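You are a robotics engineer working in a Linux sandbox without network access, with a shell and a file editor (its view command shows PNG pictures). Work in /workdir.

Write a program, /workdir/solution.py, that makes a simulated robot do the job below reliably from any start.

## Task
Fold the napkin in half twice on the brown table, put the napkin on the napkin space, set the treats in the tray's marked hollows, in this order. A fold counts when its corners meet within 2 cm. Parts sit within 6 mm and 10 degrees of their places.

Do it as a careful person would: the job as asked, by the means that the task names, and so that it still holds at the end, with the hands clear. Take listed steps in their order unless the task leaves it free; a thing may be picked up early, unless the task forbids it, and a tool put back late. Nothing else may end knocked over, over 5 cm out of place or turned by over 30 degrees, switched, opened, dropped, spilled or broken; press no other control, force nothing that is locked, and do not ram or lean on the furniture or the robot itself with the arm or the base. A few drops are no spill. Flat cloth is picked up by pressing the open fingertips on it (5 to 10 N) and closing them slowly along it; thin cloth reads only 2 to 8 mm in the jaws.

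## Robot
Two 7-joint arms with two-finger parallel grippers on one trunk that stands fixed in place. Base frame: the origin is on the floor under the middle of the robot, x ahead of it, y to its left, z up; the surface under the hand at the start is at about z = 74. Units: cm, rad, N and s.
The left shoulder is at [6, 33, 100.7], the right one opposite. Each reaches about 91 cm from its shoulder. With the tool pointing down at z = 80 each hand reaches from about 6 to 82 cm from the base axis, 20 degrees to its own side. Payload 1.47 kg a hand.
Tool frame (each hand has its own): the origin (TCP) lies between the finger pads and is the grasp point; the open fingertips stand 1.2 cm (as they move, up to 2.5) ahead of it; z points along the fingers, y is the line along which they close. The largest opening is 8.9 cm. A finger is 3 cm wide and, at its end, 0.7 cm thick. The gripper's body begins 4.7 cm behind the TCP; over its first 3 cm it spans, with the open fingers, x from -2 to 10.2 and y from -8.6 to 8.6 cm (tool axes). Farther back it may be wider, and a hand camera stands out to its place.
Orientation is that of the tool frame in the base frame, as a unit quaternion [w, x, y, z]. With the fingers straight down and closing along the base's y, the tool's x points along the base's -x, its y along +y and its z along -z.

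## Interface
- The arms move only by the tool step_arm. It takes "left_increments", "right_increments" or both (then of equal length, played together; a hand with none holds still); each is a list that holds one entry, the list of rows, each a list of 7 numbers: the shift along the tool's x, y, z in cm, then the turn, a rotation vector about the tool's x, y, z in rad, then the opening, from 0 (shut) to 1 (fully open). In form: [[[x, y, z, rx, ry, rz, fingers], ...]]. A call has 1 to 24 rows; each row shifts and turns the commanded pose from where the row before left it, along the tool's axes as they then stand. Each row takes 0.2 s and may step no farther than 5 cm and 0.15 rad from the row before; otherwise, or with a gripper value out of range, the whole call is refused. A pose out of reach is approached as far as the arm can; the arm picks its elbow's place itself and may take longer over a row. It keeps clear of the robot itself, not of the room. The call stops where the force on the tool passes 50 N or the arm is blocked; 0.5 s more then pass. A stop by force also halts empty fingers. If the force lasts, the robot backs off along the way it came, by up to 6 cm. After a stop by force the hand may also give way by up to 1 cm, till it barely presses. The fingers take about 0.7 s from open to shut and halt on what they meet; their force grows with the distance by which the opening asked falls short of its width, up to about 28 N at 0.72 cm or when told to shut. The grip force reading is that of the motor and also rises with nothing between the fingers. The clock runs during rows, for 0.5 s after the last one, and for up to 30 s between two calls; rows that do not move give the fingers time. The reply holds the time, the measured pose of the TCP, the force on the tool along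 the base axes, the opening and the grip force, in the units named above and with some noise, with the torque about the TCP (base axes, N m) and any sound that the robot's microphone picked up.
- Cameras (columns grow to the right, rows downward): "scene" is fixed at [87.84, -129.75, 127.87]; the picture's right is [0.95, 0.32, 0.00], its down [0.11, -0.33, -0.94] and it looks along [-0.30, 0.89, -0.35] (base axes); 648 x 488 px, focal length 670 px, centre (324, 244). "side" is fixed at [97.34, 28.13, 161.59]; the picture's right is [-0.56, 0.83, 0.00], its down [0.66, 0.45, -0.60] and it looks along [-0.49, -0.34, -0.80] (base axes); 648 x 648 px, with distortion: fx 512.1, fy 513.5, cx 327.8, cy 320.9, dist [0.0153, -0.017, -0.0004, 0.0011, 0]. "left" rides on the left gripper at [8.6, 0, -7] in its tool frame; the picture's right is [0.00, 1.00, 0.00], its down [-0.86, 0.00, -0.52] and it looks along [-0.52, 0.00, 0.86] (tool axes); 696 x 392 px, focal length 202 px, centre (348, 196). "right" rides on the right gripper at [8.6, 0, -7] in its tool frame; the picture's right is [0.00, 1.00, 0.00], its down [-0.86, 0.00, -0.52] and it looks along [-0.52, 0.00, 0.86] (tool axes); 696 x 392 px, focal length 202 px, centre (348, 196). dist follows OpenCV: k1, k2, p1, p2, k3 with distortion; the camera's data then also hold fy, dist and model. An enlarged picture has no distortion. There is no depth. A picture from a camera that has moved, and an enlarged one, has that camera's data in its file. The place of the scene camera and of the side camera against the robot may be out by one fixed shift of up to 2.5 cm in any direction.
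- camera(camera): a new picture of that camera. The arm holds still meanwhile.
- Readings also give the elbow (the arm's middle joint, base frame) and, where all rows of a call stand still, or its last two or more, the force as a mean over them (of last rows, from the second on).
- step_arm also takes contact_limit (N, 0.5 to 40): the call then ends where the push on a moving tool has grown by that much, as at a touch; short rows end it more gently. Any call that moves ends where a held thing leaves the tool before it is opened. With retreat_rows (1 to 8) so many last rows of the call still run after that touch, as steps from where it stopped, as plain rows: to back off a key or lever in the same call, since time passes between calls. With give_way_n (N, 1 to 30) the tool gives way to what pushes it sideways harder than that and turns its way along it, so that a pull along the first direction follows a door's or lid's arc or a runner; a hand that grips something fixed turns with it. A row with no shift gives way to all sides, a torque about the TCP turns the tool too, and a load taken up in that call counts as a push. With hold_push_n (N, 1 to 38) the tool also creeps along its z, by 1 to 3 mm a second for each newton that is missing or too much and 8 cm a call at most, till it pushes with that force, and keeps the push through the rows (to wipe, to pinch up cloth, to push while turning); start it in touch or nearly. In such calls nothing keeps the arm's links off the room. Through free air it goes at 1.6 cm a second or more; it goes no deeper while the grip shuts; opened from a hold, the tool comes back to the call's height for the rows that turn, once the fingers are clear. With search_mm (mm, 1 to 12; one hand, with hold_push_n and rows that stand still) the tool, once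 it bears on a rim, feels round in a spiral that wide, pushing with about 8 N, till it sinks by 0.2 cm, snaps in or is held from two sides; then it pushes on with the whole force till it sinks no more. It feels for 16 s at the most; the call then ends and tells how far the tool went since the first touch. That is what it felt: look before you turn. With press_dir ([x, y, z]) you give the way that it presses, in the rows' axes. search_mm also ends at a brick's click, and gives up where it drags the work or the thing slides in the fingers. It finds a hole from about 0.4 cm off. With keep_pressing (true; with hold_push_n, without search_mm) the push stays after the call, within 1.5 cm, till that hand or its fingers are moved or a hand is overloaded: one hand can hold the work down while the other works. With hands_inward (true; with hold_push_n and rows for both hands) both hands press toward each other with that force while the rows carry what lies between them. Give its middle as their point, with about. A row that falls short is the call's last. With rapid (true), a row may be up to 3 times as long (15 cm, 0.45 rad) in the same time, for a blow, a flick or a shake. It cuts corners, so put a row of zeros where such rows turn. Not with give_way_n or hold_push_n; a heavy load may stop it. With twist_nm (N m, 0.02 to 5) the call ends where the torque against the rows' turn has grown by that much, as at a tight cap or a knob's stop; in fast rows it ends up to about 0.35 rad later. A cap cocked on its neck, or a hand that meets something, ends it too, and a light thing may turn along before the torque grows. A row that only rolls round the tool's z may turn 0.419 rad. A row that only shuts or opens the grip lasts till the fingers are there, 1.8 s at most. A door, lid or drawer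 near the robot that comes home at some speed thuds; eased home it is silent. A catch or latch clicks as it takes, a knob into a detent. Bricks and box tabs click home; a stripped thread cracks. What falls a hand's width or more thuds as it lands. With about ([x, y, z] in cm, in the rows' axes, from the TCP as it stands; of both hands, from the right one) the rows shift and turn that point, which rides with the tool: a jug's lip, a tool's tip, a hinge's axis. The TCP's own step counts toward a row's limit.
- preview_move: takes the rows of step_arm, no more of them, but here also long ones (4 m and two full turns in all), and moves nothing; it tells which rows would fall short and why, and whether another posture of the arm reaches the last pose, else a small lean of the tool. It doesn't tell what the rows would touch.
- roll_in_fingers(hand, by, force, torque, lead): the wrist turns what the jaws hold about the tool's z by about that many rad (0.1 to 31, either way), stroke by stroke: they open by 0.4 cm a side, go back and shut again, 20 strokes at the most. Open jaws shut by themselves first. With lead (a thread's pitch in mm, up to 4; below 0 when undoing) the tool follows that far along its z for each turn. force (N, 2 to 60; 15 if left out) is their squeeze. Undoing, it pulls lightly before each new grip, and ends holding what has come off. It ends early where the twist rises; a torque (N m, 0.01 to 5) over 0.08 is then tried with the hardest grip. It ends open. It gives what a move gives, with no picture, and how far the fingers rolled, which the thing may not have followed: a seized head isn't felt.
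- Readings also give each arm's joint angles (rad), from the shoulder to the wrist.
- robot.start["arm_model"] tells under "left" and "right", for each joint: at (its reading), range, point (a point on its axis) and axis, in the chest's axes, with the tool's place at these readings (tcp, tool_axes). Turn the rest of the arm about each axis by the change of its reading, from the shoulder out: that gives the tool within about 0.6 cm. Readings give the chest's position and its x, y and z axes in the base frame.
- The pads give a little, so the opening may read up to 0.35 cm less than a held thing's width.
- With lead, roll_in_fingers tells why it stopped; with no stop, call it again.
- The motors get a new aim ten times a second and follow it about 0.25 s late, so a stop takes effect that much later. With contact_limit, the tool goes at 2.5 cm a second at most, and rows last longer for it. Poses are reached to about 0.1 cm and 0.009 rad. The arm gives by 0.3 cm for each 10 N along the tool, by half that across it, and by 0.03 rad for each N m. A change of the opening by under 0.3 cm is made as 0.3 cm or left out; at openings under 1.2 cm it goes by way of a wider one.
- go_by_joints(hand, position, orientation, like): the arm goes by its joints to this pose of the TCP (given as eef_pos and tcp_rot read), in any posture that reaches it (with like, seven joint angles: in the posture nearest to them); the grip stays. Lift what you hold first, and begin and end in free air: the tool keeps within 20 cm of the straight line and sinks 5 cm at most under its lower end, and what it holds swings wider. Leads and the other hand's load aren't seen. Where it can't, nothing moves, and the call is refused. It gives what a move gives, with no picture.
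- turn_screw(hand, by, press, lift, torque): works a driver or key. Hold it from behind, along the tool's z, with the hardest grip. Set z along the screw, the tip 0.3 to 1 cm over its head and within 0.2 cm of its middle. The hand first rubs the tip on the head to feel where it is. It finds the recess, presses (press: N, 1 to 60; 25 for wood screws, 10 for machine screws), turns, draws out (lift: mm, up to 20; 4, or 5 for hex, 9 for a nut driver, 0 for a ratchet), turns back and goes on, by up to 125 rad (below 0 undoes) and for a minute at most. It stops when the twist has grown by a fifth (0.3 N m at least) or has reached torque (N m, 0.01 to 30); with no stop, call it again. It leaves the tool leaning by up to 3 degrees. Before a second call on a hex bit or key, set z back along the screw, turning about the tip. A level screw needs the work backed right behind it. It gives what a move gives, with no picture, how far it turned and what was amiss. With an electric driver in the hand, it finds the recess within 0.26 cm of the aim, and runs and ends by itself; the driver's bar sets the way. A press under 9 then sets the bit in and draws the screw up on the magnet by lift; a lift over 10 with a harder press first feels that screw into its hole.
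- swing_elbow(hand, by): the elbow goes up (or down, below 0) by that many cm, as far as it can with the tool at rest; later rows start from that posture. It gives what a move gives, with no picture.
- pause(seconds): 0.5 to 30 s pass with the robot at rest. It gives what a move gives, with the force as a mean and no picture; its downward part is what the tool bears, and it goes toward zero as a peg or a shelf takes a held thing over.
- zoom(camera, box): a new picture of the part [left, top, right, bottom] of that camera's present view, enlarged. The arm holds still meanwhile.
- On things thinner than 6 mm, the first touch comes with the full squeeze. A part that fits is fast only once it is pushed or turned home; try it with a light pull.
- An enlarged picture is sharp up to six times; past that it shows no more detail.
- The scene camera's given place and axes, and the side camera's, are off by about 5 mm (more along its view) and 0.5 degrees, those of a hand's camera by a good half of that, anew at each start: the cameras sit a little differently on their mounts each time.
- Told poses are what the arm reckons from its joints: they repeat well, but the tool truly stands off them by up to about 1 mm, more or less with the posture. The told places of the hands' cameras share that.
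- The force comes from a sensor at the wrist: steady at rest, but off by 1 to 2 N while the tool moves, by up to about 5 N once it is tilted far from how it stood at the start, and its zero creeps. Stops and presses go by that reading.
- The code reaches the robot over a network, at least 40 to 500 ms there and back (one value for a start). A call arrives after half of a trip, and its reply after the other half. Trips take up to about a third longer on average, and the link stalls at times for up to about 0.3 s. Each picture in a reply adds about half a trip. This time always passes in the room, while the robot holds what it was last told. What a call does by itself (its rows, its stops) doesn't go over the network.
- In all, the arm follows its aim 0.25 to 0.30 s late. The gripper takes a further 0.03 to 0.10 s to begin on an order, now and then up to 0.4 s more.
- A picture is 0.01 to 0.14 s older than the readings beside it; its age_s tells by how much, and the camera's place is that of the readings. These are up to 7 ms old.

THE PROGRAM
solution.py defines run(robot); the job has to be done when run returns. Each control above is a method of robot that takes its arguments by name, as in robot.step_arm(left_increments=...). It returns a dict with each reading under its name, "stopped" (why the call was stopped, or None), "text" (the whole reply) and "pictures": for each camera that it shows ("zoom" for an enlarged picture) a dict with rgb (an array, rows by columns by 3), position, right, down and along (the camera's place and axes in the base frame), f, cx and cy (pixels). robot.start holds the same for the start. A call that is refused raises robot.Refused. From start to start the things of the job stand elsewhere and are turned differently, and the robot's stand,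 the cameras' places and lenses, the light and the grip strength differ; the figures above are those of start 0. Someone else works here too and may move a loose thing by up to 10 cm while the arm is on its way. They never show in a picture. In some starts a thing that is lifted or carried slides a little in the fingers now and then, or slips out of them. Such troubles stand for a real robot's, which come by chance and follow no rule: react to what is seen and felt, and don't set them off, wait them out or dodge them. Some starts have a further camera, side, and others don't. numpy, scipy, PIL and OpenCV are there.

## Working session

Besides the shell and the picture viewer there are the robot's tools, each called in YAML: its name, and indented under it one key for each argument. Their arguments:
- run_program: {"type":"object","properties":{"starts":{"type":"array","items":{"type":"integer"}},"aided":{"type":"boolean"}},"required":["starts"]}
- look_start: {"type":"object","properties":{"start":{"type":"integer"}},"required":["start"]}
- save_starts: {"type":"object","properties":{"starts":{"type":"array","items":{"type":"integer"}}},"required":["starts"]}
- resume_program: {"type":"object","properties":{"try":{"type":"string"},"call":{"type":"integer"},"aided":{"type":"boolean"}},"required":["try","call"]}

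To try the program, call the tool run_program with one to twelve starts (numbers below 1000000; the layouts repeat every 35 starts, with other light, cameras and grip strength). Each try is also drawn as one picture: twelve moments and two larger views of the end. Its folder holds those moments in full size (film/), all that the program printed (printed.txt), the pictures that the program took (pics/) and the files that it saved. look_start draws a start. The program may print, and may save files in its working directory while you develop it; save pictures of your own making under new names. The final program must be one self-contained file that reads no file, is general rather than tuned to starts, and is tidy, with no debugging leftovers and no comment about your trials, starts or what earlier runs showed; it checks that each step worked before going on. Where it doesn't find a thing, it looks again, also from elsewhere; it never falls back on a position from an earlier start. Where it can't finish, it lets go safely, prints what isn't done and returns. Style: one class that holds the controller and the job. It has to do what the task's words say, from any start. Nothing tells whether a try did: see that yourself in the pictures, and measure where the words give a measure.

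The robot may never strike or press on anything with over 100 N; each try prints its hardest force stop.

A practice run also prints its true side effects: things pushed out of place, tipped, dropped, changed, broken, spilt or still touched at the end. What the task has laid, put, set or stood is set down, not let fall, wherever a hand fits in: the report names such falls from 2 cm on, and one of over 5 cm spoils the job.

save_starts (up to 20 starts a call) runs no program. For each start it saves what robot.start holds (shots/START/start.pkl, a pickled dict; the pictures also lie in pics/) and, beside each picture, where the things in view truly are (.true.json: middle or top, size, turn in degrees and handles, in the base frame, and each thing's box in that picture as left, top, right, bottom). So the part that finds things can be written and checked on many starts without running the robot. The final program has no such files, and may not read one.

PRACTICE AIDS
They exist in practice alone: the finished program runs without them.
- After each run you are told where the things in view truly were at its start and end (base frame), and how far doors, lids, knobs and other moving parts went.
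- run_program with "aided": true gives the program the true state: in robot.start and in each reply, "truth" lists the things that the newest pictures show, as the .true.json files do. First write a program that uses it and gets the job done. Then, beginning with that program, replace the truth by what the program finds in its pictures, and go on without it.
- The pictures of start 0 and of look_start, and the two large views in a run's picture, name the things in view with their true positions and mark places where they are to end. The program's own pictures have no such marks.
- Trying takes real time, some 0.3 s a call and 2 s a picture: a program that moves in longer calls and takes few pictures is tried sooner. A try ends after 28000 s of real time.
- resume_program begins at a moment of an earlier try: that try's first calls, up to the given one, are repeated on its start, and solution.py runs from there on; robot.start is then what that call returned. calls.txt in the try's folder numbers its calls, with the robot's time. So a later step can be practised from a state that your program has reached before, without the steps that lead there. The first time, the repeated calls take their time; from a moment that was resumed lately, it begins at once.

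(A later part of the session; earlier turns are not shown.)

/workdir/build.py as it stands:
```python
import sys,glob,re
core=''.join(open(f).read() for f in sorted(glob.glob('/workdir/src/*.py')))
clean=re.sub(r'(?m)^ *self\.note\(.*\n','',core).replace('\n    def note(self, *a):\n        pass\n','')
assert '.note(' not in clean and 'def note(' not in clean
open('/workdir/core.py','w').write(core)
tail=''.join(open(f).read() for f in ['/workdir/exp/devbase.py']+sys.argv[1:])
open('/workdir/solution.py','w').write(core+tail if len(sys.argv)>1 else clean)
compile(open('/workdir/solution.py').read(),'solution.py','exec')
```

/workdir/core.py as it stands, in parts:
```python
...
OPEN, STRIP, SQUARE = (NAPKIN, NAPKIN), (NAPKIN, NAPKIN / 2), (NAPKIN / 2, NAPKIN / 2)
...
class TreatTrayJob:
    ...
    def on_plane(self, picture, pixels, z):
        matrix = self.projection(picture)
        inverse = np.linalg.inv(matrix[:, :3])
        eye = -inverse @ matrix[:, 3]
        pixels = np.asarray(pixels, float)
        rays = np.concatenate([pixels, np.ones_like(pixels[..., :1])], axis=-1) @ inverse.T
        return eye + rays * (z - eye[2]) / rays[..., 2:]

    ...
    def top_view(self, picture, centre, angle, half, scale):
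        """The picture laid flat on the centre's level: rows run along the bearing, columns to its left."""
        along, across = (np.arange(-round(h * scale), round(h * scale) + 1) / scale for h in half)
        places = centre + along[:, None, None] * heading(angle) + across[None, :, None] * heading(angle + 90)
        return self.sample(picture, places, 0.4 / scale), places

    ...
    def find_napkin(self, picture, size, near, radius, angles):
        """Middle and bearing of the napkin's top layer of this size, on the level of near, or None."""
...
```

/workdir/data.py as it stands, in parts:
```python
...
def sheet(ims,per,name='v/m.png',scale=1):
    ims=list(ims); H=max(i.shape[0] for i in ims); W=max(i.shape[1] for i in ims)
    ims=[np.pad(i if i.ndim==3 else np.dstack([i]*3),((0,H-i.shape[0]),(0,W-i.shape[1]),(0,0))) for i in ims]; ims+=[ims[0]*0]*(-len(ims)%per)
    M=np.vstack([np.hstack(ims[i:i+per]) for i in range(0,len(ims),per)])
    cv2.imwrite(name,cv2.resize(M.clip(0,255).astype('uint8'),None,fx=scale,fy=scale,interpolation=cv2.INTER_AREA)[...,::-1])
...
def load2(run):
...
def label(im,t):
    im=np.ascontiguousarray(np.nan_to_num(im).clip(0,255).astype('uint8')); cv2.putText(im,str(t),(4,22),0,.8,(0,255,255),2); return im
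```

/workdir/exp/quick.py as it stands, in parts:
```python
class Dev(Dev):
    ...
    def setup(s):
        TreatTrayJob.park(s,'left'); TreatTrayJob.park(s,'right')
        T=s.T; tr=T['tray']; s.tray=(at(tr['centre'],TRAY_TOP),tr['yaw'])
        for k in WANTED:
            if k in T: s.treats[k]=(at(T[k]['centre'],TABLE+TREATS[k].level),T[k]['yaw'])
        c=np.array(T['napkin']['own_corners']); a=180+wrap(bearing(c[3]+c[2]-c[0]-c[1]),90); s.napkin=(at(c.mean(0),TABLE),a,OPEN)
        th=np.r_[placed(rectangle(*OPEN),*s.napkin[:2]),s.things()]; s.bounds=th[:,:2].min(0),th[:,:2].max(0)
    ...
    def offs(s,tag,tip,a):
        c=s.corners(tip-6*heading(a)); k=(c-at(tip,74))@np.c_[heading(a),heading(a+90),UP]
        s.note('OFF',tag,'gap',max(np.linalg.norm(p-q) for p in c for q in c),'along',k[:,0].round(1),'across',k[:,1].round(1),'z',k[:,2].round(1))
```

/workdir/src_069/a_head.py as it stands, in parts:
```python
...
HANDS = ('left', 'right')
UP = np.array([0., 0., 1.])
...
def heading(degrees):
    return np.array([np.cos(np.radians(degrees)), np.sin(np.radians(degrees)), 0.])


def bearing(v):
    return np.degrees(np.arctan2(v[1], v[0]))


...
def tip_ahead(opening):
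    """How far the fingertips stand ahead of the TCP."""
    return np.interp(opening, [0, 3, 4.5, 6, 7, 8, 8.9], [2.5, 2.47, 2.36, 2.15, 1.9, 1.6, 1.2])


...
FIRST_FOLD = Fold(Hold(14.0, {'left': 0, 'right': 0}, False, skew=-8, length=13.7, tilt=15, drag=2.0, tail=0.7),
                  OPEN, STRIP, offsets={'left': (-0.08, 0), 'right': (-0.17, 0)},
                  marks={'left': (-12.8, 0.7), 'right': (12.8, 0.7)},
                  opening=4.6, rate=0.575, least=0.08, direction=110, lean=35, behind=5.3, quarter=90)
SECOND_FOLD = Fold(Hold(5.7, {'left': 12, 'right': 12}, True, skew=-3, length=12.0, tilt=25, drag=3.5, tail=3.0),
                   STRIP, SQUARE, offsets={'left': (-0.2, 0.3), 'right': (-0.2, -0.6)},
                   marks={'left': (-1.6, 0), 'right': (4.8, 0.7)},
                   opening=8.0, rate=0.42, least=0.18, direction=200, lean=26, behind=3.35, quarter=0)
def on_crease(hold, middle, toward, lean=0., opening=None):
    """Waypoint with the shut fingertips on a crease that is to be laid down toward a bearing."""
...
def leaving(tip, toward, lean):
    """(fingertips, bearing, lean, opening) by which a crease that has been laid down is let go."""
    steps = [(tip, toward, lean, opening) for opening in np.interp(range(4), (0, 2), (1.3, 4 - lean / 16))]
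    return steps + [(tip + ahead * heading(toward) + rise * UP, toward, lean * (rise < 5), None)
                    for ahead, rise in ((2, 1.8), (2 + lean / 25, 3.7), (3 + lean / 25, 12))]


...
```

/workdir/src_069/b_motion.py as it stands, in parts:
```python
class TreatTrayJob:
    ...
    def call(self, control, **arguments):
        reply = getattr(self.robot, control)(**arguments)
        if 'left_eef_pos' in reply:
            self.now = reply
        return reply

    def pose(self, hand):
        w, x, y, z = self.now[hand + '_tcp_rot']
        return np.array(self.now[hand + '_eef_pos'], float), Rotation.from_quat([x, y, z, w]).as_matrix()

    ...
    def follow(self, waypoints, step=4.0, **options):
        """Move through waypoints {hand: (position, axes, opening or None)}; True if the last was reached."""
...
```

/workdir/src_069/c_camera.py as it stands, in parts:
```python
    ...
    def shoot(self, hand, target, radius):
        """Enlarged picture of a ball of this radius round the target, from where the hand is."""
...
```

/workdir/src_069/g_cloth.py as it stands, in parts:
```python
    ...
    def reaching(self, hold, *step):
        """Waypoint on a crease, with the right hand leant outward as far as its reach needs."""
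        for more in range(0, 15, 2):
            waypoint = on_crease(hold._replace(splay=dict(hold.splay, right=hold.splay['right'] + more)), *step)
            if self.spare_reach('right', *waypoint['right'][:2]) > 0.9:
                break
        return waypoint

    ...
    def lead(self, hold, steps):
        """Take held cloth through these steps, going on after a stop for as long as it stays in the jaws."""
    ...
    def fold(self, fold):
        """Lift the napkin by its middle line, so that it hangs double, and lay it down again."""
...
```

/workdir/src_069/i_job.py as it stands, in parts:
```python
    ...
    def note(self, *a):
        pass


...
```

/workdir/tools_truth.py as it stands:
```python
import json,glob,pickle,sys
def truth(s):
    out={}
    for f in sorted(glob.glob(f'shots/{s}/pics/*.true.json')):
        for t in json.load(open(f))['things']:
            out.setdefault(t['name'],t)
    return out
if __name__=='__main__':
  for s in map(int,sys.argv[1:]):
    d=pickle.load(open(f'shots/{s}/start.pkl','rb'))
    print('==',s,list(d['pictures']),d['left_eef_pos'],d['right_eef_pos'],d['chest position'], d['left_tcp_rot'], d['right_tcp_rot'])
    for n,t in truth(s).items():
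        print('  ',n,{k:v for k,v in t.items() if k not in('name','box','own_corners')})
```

View /workdir/runs/069_start3507/film.png

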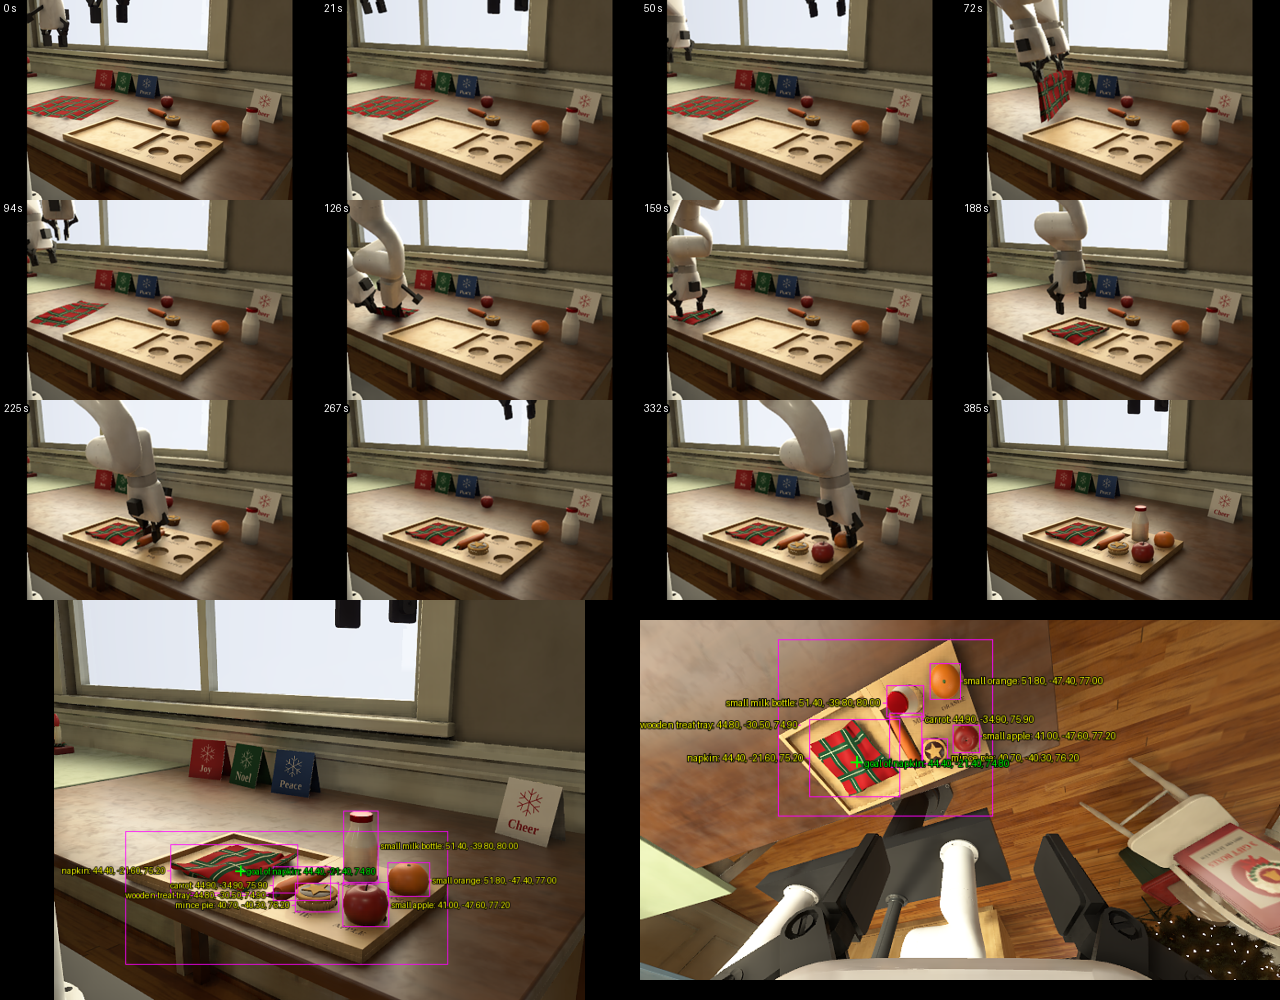

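```bash
cd /workdir && cat data.py pm.py; for s in 33 3507 3508; do grep -n zoom runs/069_start$s/calls.txt | awk -F: '{print $2}' | awk '{printf "%s(%d) ",$1,$2}'; echo; done; ls runs/069_start33/pics | head -50 | tr '\n' ' '
```

```text
import pickle,cv2,numpy as np,importlib,sys
sys.path.insert(0,'/workdir')
import core
def load(run):
    out,T,start=pickle.load(open(run+'/data.pkl','rb'))
    for p in out.values(): p['rgb']=cv2.imdecode(p['rgb'],1)
    class R: pass
    R.start=start
    return core.TreatTrayJob(R),out,T
def sheet(ims,per,name='v/m.png',scale=1):
    ims=list(ims); H=max(i.shape[0] for i in ims); W=max(i.shape[1] for i in ims)
    ims=[np.pad(i if i.ndim==3 else np.dstack([i]*3),((0,H-i.shape[0]),(0,W-i.shape[1]),(0,0))) for i in ims]; ims+=[ims[0]*0]*(-len(ims)%per)
    M=np.vstack([np.hstack(ims[i:i+per]) for i in range(0,len(ims),per)])
    cv2.imwrite(name,cv2.resize(M.clip(0,255).astype('uint8'),None,fx=scale,fy=scale,interpolation=cv2.INTER_AREA)[...,::-1])
import glob,json,re
from tools_truth import truth
def load2(run):
    s=int(run.split('start')[1]); calls={}
    for l in open(run+'/calls.txt'):
        m=re.match(r'\s*(\d+)',l)
        if m: calls[int(m[1])]=l
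    pics=[]
    for f in sorted(glob.glob(run+'/pics/*_zoom.json')):
        d=json.load(open(f)); p={k:(np.array(v) if isinstance(v,list) else v) for k,v in d.items()}
        p['rgb']=cv2.imread(f[:-4]+'png')[...,::-1].copy(); p['n']=int(f.split('/')[-1][:3]); pics.append(p)
    class R: pass
    R.start=pickle.load(open('shots/0/start.pkl','rb'))
    return core.TreatTrayJob(R),pics,truth(s%35) if s%35<20 else None
def each():
    for s,(r,m) in sorted(pickle.load(open('mounts.pkl','rb')).items()):
        j,P,T=load2(r); j.mount=m
        for p,h in zip(P,'left right left left left right right right right right right right right right'.split()): p['hand']=h
        yield s,j,P,T
def pics(run):
    """zoom pictures of a Dev run by call number"""
    j,P,T=load2(run); out={}
    cams=[l.split() for l in open(run+'/cams.txt')]
    P=[p for p in P if p['rgb'].shape[:2]==(392,696)]
    for p,c in zip(P,cams):
        p['hand']=c[1]; j.mount[c[1]]=np.array(c[2:],float); out[int(c[0])]=p
    return j,out
def label(im,t):
    im=np.ascontiguousarray(np.nan_to_num(im).clip(0,255).astype('uint8')); cv2.putText(im,str(t),(4,22),0,.8,(0,255,255),2); return im
import cv2,numpy as np,sys
pre=sys.argv[1]; per=int(sys.argv[2]); L=[a.split(':') for a in sys.argv[3:]]
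ims=[]
for s,n in L:
    import glob
    f=glob.glob(f'runs/{pre}_start{s}/pics/{int(n):03d}_*.png')[0]
    im=cv2.imread(f); h=300; im=cv2.resize(im,(int(im.shape[1]*h/im.shape[0]),h),interpolation=cv2.INTER_AREA)
    c=np.zeros((300,533,3),np.uint8); c[:,:im.shape[1]]=im[:,:533]; cv2.putText(c,f'{s}:{n}',(4,290),0,.7,(0,255,255),2); ims.append(c)
ims+=[ims[0]*0]*(-len(ims)%per)
cv2.imwrite('v/m.png',np.vstack([np.hstack(ims[i:i+per]) for i in range(0,len(ims),per)]))
4(9) 6(13) 8(16) 10(20) 12(23) 16(32) 18(36) 20(39) 22(42) 24(45) 26(51) 31(63) 32(64) 44(94) 49(107) 50(108) 63(142) 65(146) 74(170) 84(194) 92(210) 94(214) 96(217) 99(222) 104(234) 111(248) 113(251) 115(254) 118(259) 123(272) 130(287) 132(290) 134(292) 137(295) 141(299) 146(313) 153(328) 156(331) 159(335) 161(338) 164(340) 168(346) 172(357) 174(359) 181(373) 184(376) 187(380) 189(382) 192(385) 197(400) 203(411) 
4(8) 6(12) 8(15) 10(18) 12(20) 16(27) 18(30) 20(33) 22(35) 24(38) 26(43) 31(55) 32(55) 44(88) 49(99) 50(99) 63(139) 65(143) 74(163) 83(183) 91(197) 93(200) 95(203) 98(207) 103(219) 110(231) 112(234) 114(236) 117(240) 121(250) 128(264) 130(267) 132(269) 135(271) 139(276) 144(289) 151(302) 154(305) 157(308) 159(310) 162(312) 166(317) 170(326) 177(338) 180(341) 183(344) 185(345) 188(348) 193(363) 195(364) 197(366) 204(380) 
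4(9) 6(13) 8(16) 10(20) 12(23) 16(31) 18(36) 20(39) 22(42) 24(46) 26(52) 31(64) 32(64) 44(94) 49(107) 50(108) 63(155) 65(160) 74(185) 83(208) 91(223) 93(228) 95(231) 98(237) 103(250) 110(264) 112(267) 114(270) 117(274) 120(278) 122(281) 125(285) 129(290) 134(305) 141(320) 144(324) 147(328) 149(331) 152(334) 156(339) 160(349) 167(363) 170(366) 173(370) 175(372) 178(376) 183(391) 190(405) 192(408) 194(411) 197(415) 202(428) 209(443) 
000_left.json 000_left.png 000_right.json 000_right.png 000_scene.json 000_scene.png 000_side.json 000_side.png 005_zoom.json 005_zoom.png 008_zoom.json 008_zoom.png 010_zoom.json 010_zoom.png 013_zoom.json 013_zoom.png 015_zoom.json 015_zoom.png 021_zoom.json 021_zoom.png 023_zoom.json 023_zoom.png 026_zoom.json 026_zoom.png 028_zoom.json 028_zoom.png 031_zoom.json 031_zoom.png 034_zoom.json 034_zoom.png 041_zoom.json 041_zoom.png 042_zoom.json 042_zoom.png 058_zoom.json 058_zoom.png 065_zoom.json 065_zoom.png 066_zoom.json 066_zoom.png 083_zoom.json 083_zoom.png 086_zoom.json 086_zoom.png 097_zoom.json 097_zoom.png 109_zoom.json 109_zoom.png 119_zoom.json 119_zoom.png 
```

```bash
cd /workdir && cat > rv.py <<'EOF'
# rectified top views of the napkin in clean runs: rv.py PRE start.. ; picks zoom pictures by order
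import sys,data,cv2,numpy as np,glob
from core import *
pre=sys.argv[1]; ims=[]
for s in sys.argv[2:]:
    j,P,T=data.load2(f'runs/{pre}_start{s}')
    for k,size,z in (13,STRIP,74),(16,SQUARE,74),(18,SQUARE,74),(19,SQUARE,75),(20,SQUARE,75):
        p=P[k]; p['hand']='right'
        c=j.on_plane(p,[348,196],z)
        f=j.find_napkin(p,size,c,14,np.arange(170,300,2.))
        if not f: ims.append(np.zeros((321,321,3))); continue
        v,_=j.top_view(p,f[0],f[1],(20,20) if size==STRIP else (12.5,12.5),8 if size==STRIP else 12.8)
        ims.append(data.label(v[::-1,::-1],f'{s}:{k} {f[1]:.0f}'))
data.sheet(ims,5)
EOF
python rv.py 069 33 3507 3508 3501
```

```text
(no output)
```

View /workdir/v/m.png

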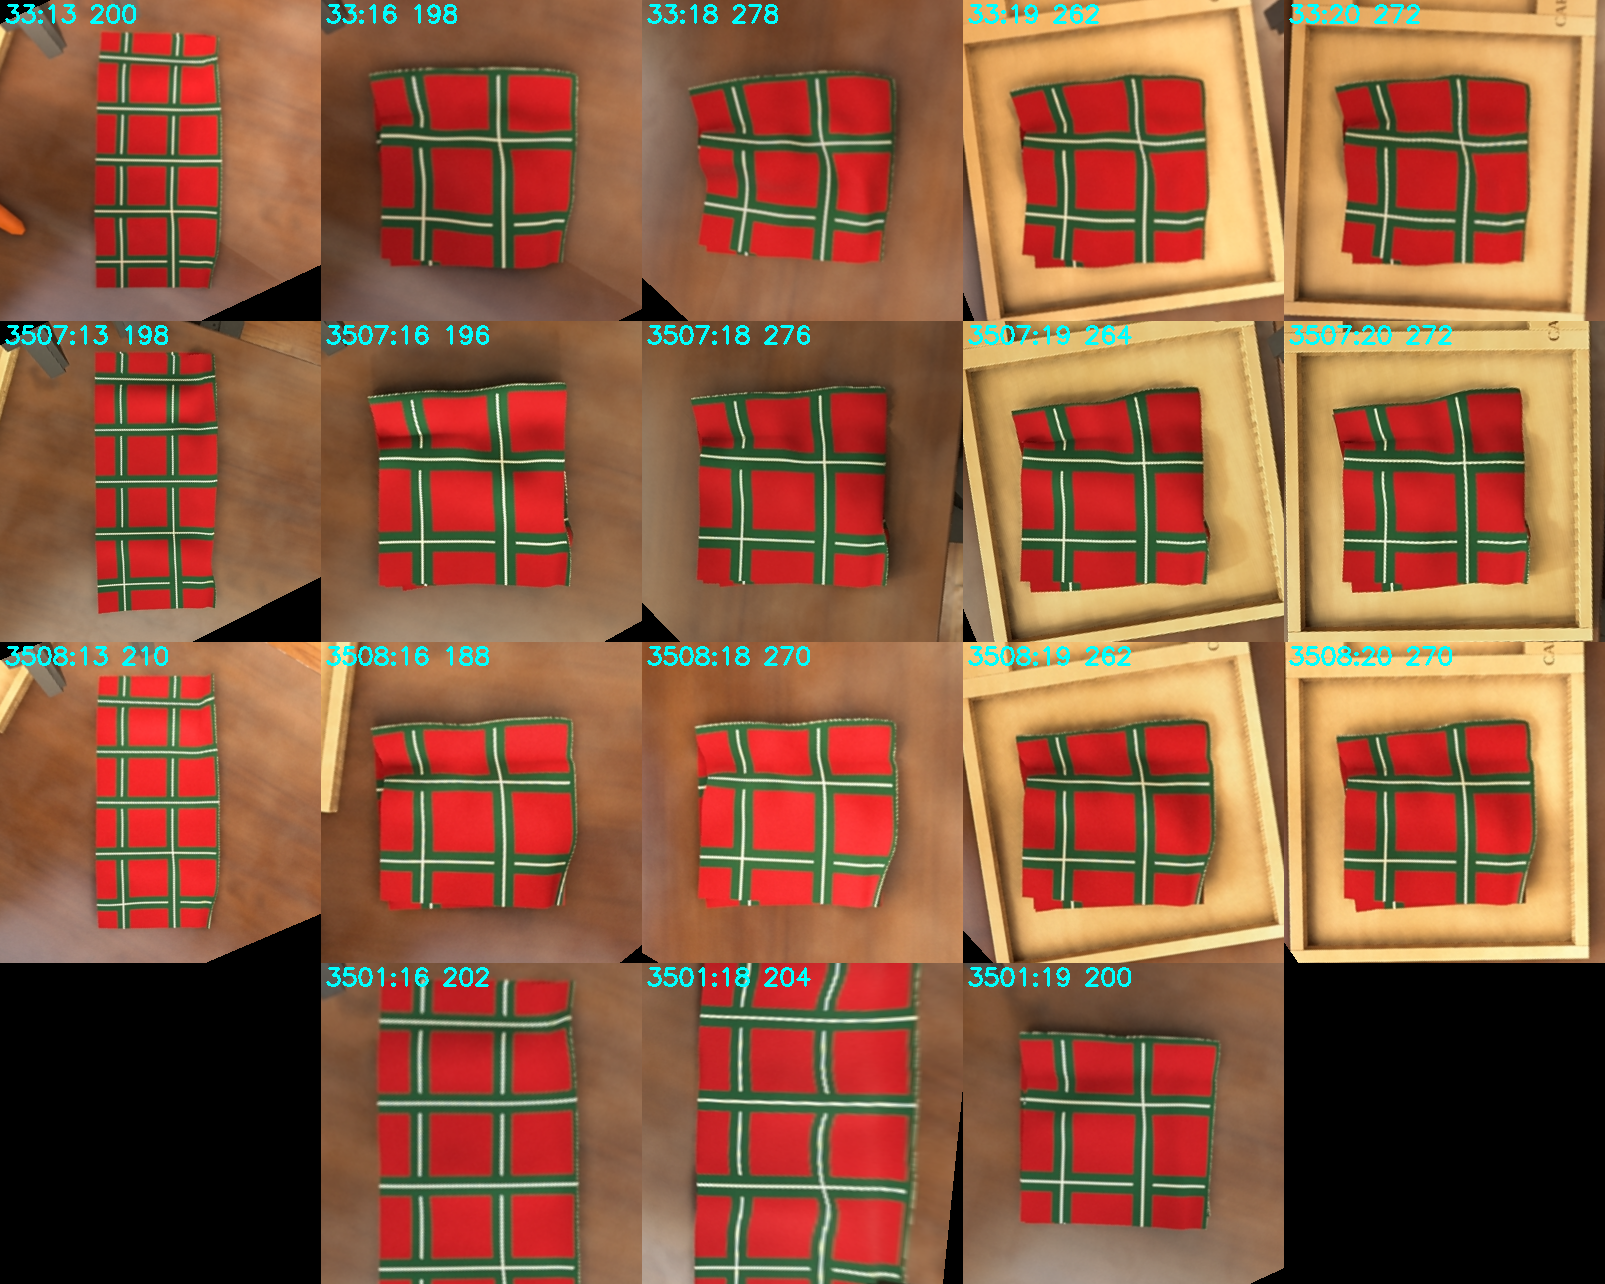

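```bash
cd /workdir && cat exp/quick.py; echo ------; cat exp/as.py; echo -----; cat exp/inst.py; cat tools_truth.py
```

```text
class Dev(Dev):
    """cloth steps on the truth, for experiments"""
    shift1={'left':0,'right':0}; shift2={'left':(0,0),'right':(0,0)}
    def setup(s):
        TreatTrayJob.park(s,'left'); TreatTrayJob.park(s,'right')
        T=s.T; tr=T['tray']; s.tray=(at(tr['centre'],TRAY_TOP),tr['yaw'])
        for k in WANTED:
            if k in T: s.treats[k]=(at(T[k]['centre'],TABLE+TREATS[k].level),T[k]['yaw'])
        c=np.array(T['napkin']['own_corners']); a=180+wrap(bearing(c[3]+c[2]-c[0]-c[1]),90); s.napkin=(at(c.mean(0),TABLE),a,OPEN)
        th=np.r_[placed(rectangle(*OPEN),*s.napkin[:2]),s.things()]; s.bounds=th[:,:2].min(0),th[:,:2].max(0)
    def corners(s,c=None):
        s.snapshot('',s.napkin[0] if c is None else c,18); return np.array(s.T['napkin']['own_corners'])
    def view_tray(s): pass
    def see_napkin(s):
        m,a,size=s.napkin; c=s.corners()
        if size==STRIP: a+=wrap(bearing(c[2]-c[3])-a); m=at(placed((.1,-7.85),(c[2]+c[3])/2,a),m[2])
        if size==SQUARE: m=at(placed((1,-.65),np.array(s.T['napkin']['centre']),a),m[2])
        s.napkin=m,a,size; snap=s.snapshot; s.snapshot=lambda *a:0
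        s.cloth({OPEN:'open',STRIP:'strip',SQUARE:'square' if m[2]<74.5 else 'tray'}[size]); s.snapshot=snap
        return m,a
    def park(s,h):
        if s.napkin[2]==SQUARE: super().park(h)
    def aim(s,fold):
        hold,(middle,toward,_)=fold.hold,s.napkin
        hover=s.reaching(hold._replace(half=max(hold.half,11)),middle+13*UP,toward,0,fold.opening)
        if fold.size==STRIP:
            s.follow([{h:(s.pose(h)[0]+6*UP+(8 if h=='left' else -8)*heading(90),s.pose(h)[1],None) for h in HANDS}])
        for h in HANDS: s.travel(h,*hover[h])
        return {h:s.reaching(hold,placed(np.add(fold.offsets[h],s.shift2[h] if fold.size==STRIP else (s.shift1[h],0)),middle,toward),toward)[h] for h in HANDS}
    def offs(s,tag,tip,a):
        c=s.corners(tip-6*heading(a)); k=(c-at(tip,74))@np.c_[heading(a),heading(a+90),UP]
        s.note('OFF',tag,'gap',max(np.linalg.norm(p-q) for p in c for q in c),'along',k[:,0].round(1),'across',k[:,1].round(1),'z',k[:,2].round(1))
------
@guarded
def run(j):
    k=j.start_no//35%2
    if k: j.scoop=j.nip
    j.note('VAR',['scoop','nip'][k])
    j.set_treats=lambda:0; j.withdraw=lambda h:0
    j.work()
-----
class Dev(Dev):
    level=False
    def lead(s,hold,steps):
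        TreatTrayJob.lead(s,hold,steps)
        if s.napkin[2]!=OPEN: s.rec('lead',steps[-1][:2])
    def corners(s):
        s.call('zoom',camera='scene',box=[0,0,648,488]); return np.array(s.T['napkin']['own_corners'])
    def rec(s,tag,extra=None,look=True):
        d=dict(tag=tag,extra=extra,napkin=s.napkin,t=s.now['time_s'],stopped=s.now.get('stopped'))
        for h in HANDS: d[h]=dict(pose=s.pose(h),F=np.array(s.now[h+'_ft_force']),T=np.array(s.now[h+'_torque']),w=s.width(h),q=s.now[h+'_joint angles'],spare=s.spare_reach(h,*s.pose(h)))
        if look: d['c']=s.corners()
        s.R=getattr(s,'R',[])+[d]; pickle.dump(s.R,open('rec.pkl','wb'))
    def see_napkin(s):
        try: return super().see_napkin()
        finally: s.rec('seen',look=False); s.R[-1]['c']=np.array(s.T['napkin']['own_corners']); pickle.dump(s.R,open('rec.pkl','wb'))
    def pinch(self,poses,opening,rate):
        if self.napkin[2]==OPEN: return super().pinch(poses,opening,rate)
        sunk = tip_ahead(0) - tip_ahead(opening) - 0.9
        self.follow([{hand: (position + sunk * axes[:, 2] + z * UP, axes, opening)
                      for hand, (position, axes, _) in poses.items()} for z in (5, 0, 0, 0)])
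        self.rec('above',poses,False); zero={h:np.array(self.now[h+'_torque']) for h in poses}
        still=[0]*6+[opening/FULL_OPENING]
        self.call('step_arm',hold_push_n=7,**{h+'_increments':[[still]*5] for h in poses}); self.rec('pressed',look=False)
        for _ in range(2*self.level):
            tq={h:float((self.now[h+'_torque']-zero[h])@self.pose(h)[1][:,0]) for h in poses}
            self.call('step_arm',hold_push_n=7,**{h+'_increments':[[[0,0,0,.06*tq[h],0,0,still[-1]]]+[still]*3] for h in poses}); self.rec('levelled',look=False)
        openings = np.r_[np.linspace(opening, 0, round(opening / rate) + 1)[1:], 0, 0]; openings=openings[:-6:1].tolist()+[.6,0,0,0]; openings=np.array(openings)
        for _ in range(6):
            rows = [[[0] * 6 + [width / FULL_OPENING] for width in openings[:16]]]
            reply = self.call('step_arm', hold_push_n=7, **{hand + '_increments': rows for hand in poses})
            self.rec('closing',look=not reply['stopped'])
            if reply['stopped']:
                openings = openings[openings < max(map(self.width, poses))]
                self.call('step_arm',hold_push_n=7,**{h+'_increments':[[[0]*6+[min(1,self.width(h)/FULL_OPENING)]]*3] for h in poses})
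            else: openings=openings[16:]
            if not len(openings): break
        self.opening.update(dict.fromkeys(poses, 0.))
        self.note('pinch', [(hand, self.width(hand)) for hand in poses])
    def move_napkin(s):
        super().move_napkin(); d=s.napkin[1]; t=s.T['napkin']
        s.note('landed',(np.array(t['centre'])-placed(NAPKIN_SPACE,*s.tray))@np.c_[heading(d),heading(d+90)],'dir',d,'top',t['top_z'])
@guarded
def run(j):
    j.level=j.start_no//35%2; j.note('VAR',j.level)
    try: j.survey(); j.fold(FIRST_FOLD); j.fold(SECOND_FOLD); j.move_napkin()
    finally: print(j.level,*j.gaps,'real %.0f'%(time.time()-j.t0))
import json,glob,pickle,sys
def truth(s):
    out={}
    for f in sorted(glob.glob(f'shots/{s}/pics/*.true.json')):
        for t in json.load(open(f))['things']:
            out.setdefault(t['name'],t)
    return out
if __name__=='__main__':
  for s in map(int,sys.argv[1:]):
    d=pickle.load(open(f'shots/{s}/start.pkl','rb'))
    print('==',s,list(d['pictures']),d['left_eef_pos'],d['right_eef_pos'],d['chest position'], d['left_tcp_rot'], d['right_tcp_rot'])
    for n,t in truth(s).items():
        print('  ',n,{k:v for k,v in t.items() if k not in('name','box','own_corners')})
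```

```bash
cd /workdir && cat > exp/relay.py <<'EOF'
class Dev(Dev):
    def make_way(s): pass
    def corners(s,c=None):
        s.call('zoom',camera='scene',box=[0,0,648,488]); return np.array(s.T['napkin']['own_corners'])
    def way(s,hold,tip,toward,lean,v,share):
        w={}
        for hand,sg in ('left',-1),('right',1):
            h=hold._replace(skew=hold.skew+v.get('A',0))
            t=tip+v.get('C',0)*(share-1)*heading(toward+90)+sg*v.get('D',0)*min(1,3*(1-share))*UP
            w[hand]=on_crease(h,t,toward+v.get('E',0)*min(1,2*(1-share)),lean+sg*v.get('B',0))[hand]
        return w
    def go(s,route):
        for _ in range(3):
            if s.follow(route,step=2.2): break
            here=s.pose('right')[0]; route=route[np.argmin([np.linalg.norm(w['right'][0]-here) for w in route]):]
    def hands(s,tip):
        for h in HANDS: s.shoot(h,tip,22)
    def lay(s,hold,stages):
        if s.napkin[2]!=STRIP: return super().lay(hold,stages)
        carried,sinking=stages; end,d,lean=sinking[-1]; hang=carried[-1]
        l,r=(p+tip_ahead(0)*a[:,2] for p,a in map(s.pose,HANDS))
        s.offs('pinched',(l+r)/2,bearing(r-l)-90+360*(bearing(r-l)<90)); s.hands((l+r)/2)
        s.lead(hold,carried); s.offs('hang',hang[0],d); s.lead(hold,sinking); s.offs('base',end,d); s.hands(end-7*heading(d))
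        for v in s.variants:
            up=[(end-b*heading(d)+z*UP,d,25) for b,z in ((1,4),(4,9),(9,13))]+[hang]
            s.go([s.way(hold,*st,v if i>1 else {},0) for i,st in enumerate(up)])
            s.go([s.way(hold,*st,v,(i+1)/len(sinking)) for i,st in enumerate(sinking)])
            s.offs(''.join('%s%+d'%kv for kv in v.items()),end,d)
        s.follow([s.reaching(hold,*step) for step in leaving(end,d,lean)])
        s.offs('free',end,d)
AMP=dict(A=12,B=12,C=4,D=1,E=15)
@guarded
def run(j):
    k=j.start_no//35%12; pair=['AB','BC','CA','EA','BE','DC','BA','ED','AD','CB','AE','DB'][k]
    sg=1 if k%2 else -1
    j.variants=[{c:x*sg*AMP[c]} for c in pair for x in (1,-1)]; j.note('VAR',pair)
    j.setup(); j.fold(FIRST_FOLD); j.fold(SECOND_FOLD); print(pair,*j.gaps,'real %.0f'%(time.time()-j.t0))
EOF
python build.py exp/quick.py exp/relay.py && python -c "
L=[0,4,5,7,33,34]
print([35*(108+k)+L[k%6] for k in range(12)])"
```

```text
[3780, 3819, 3855, 3892, 3953, 3989, 3990, 4029, 4065, 4102, 4163, 4199]
```

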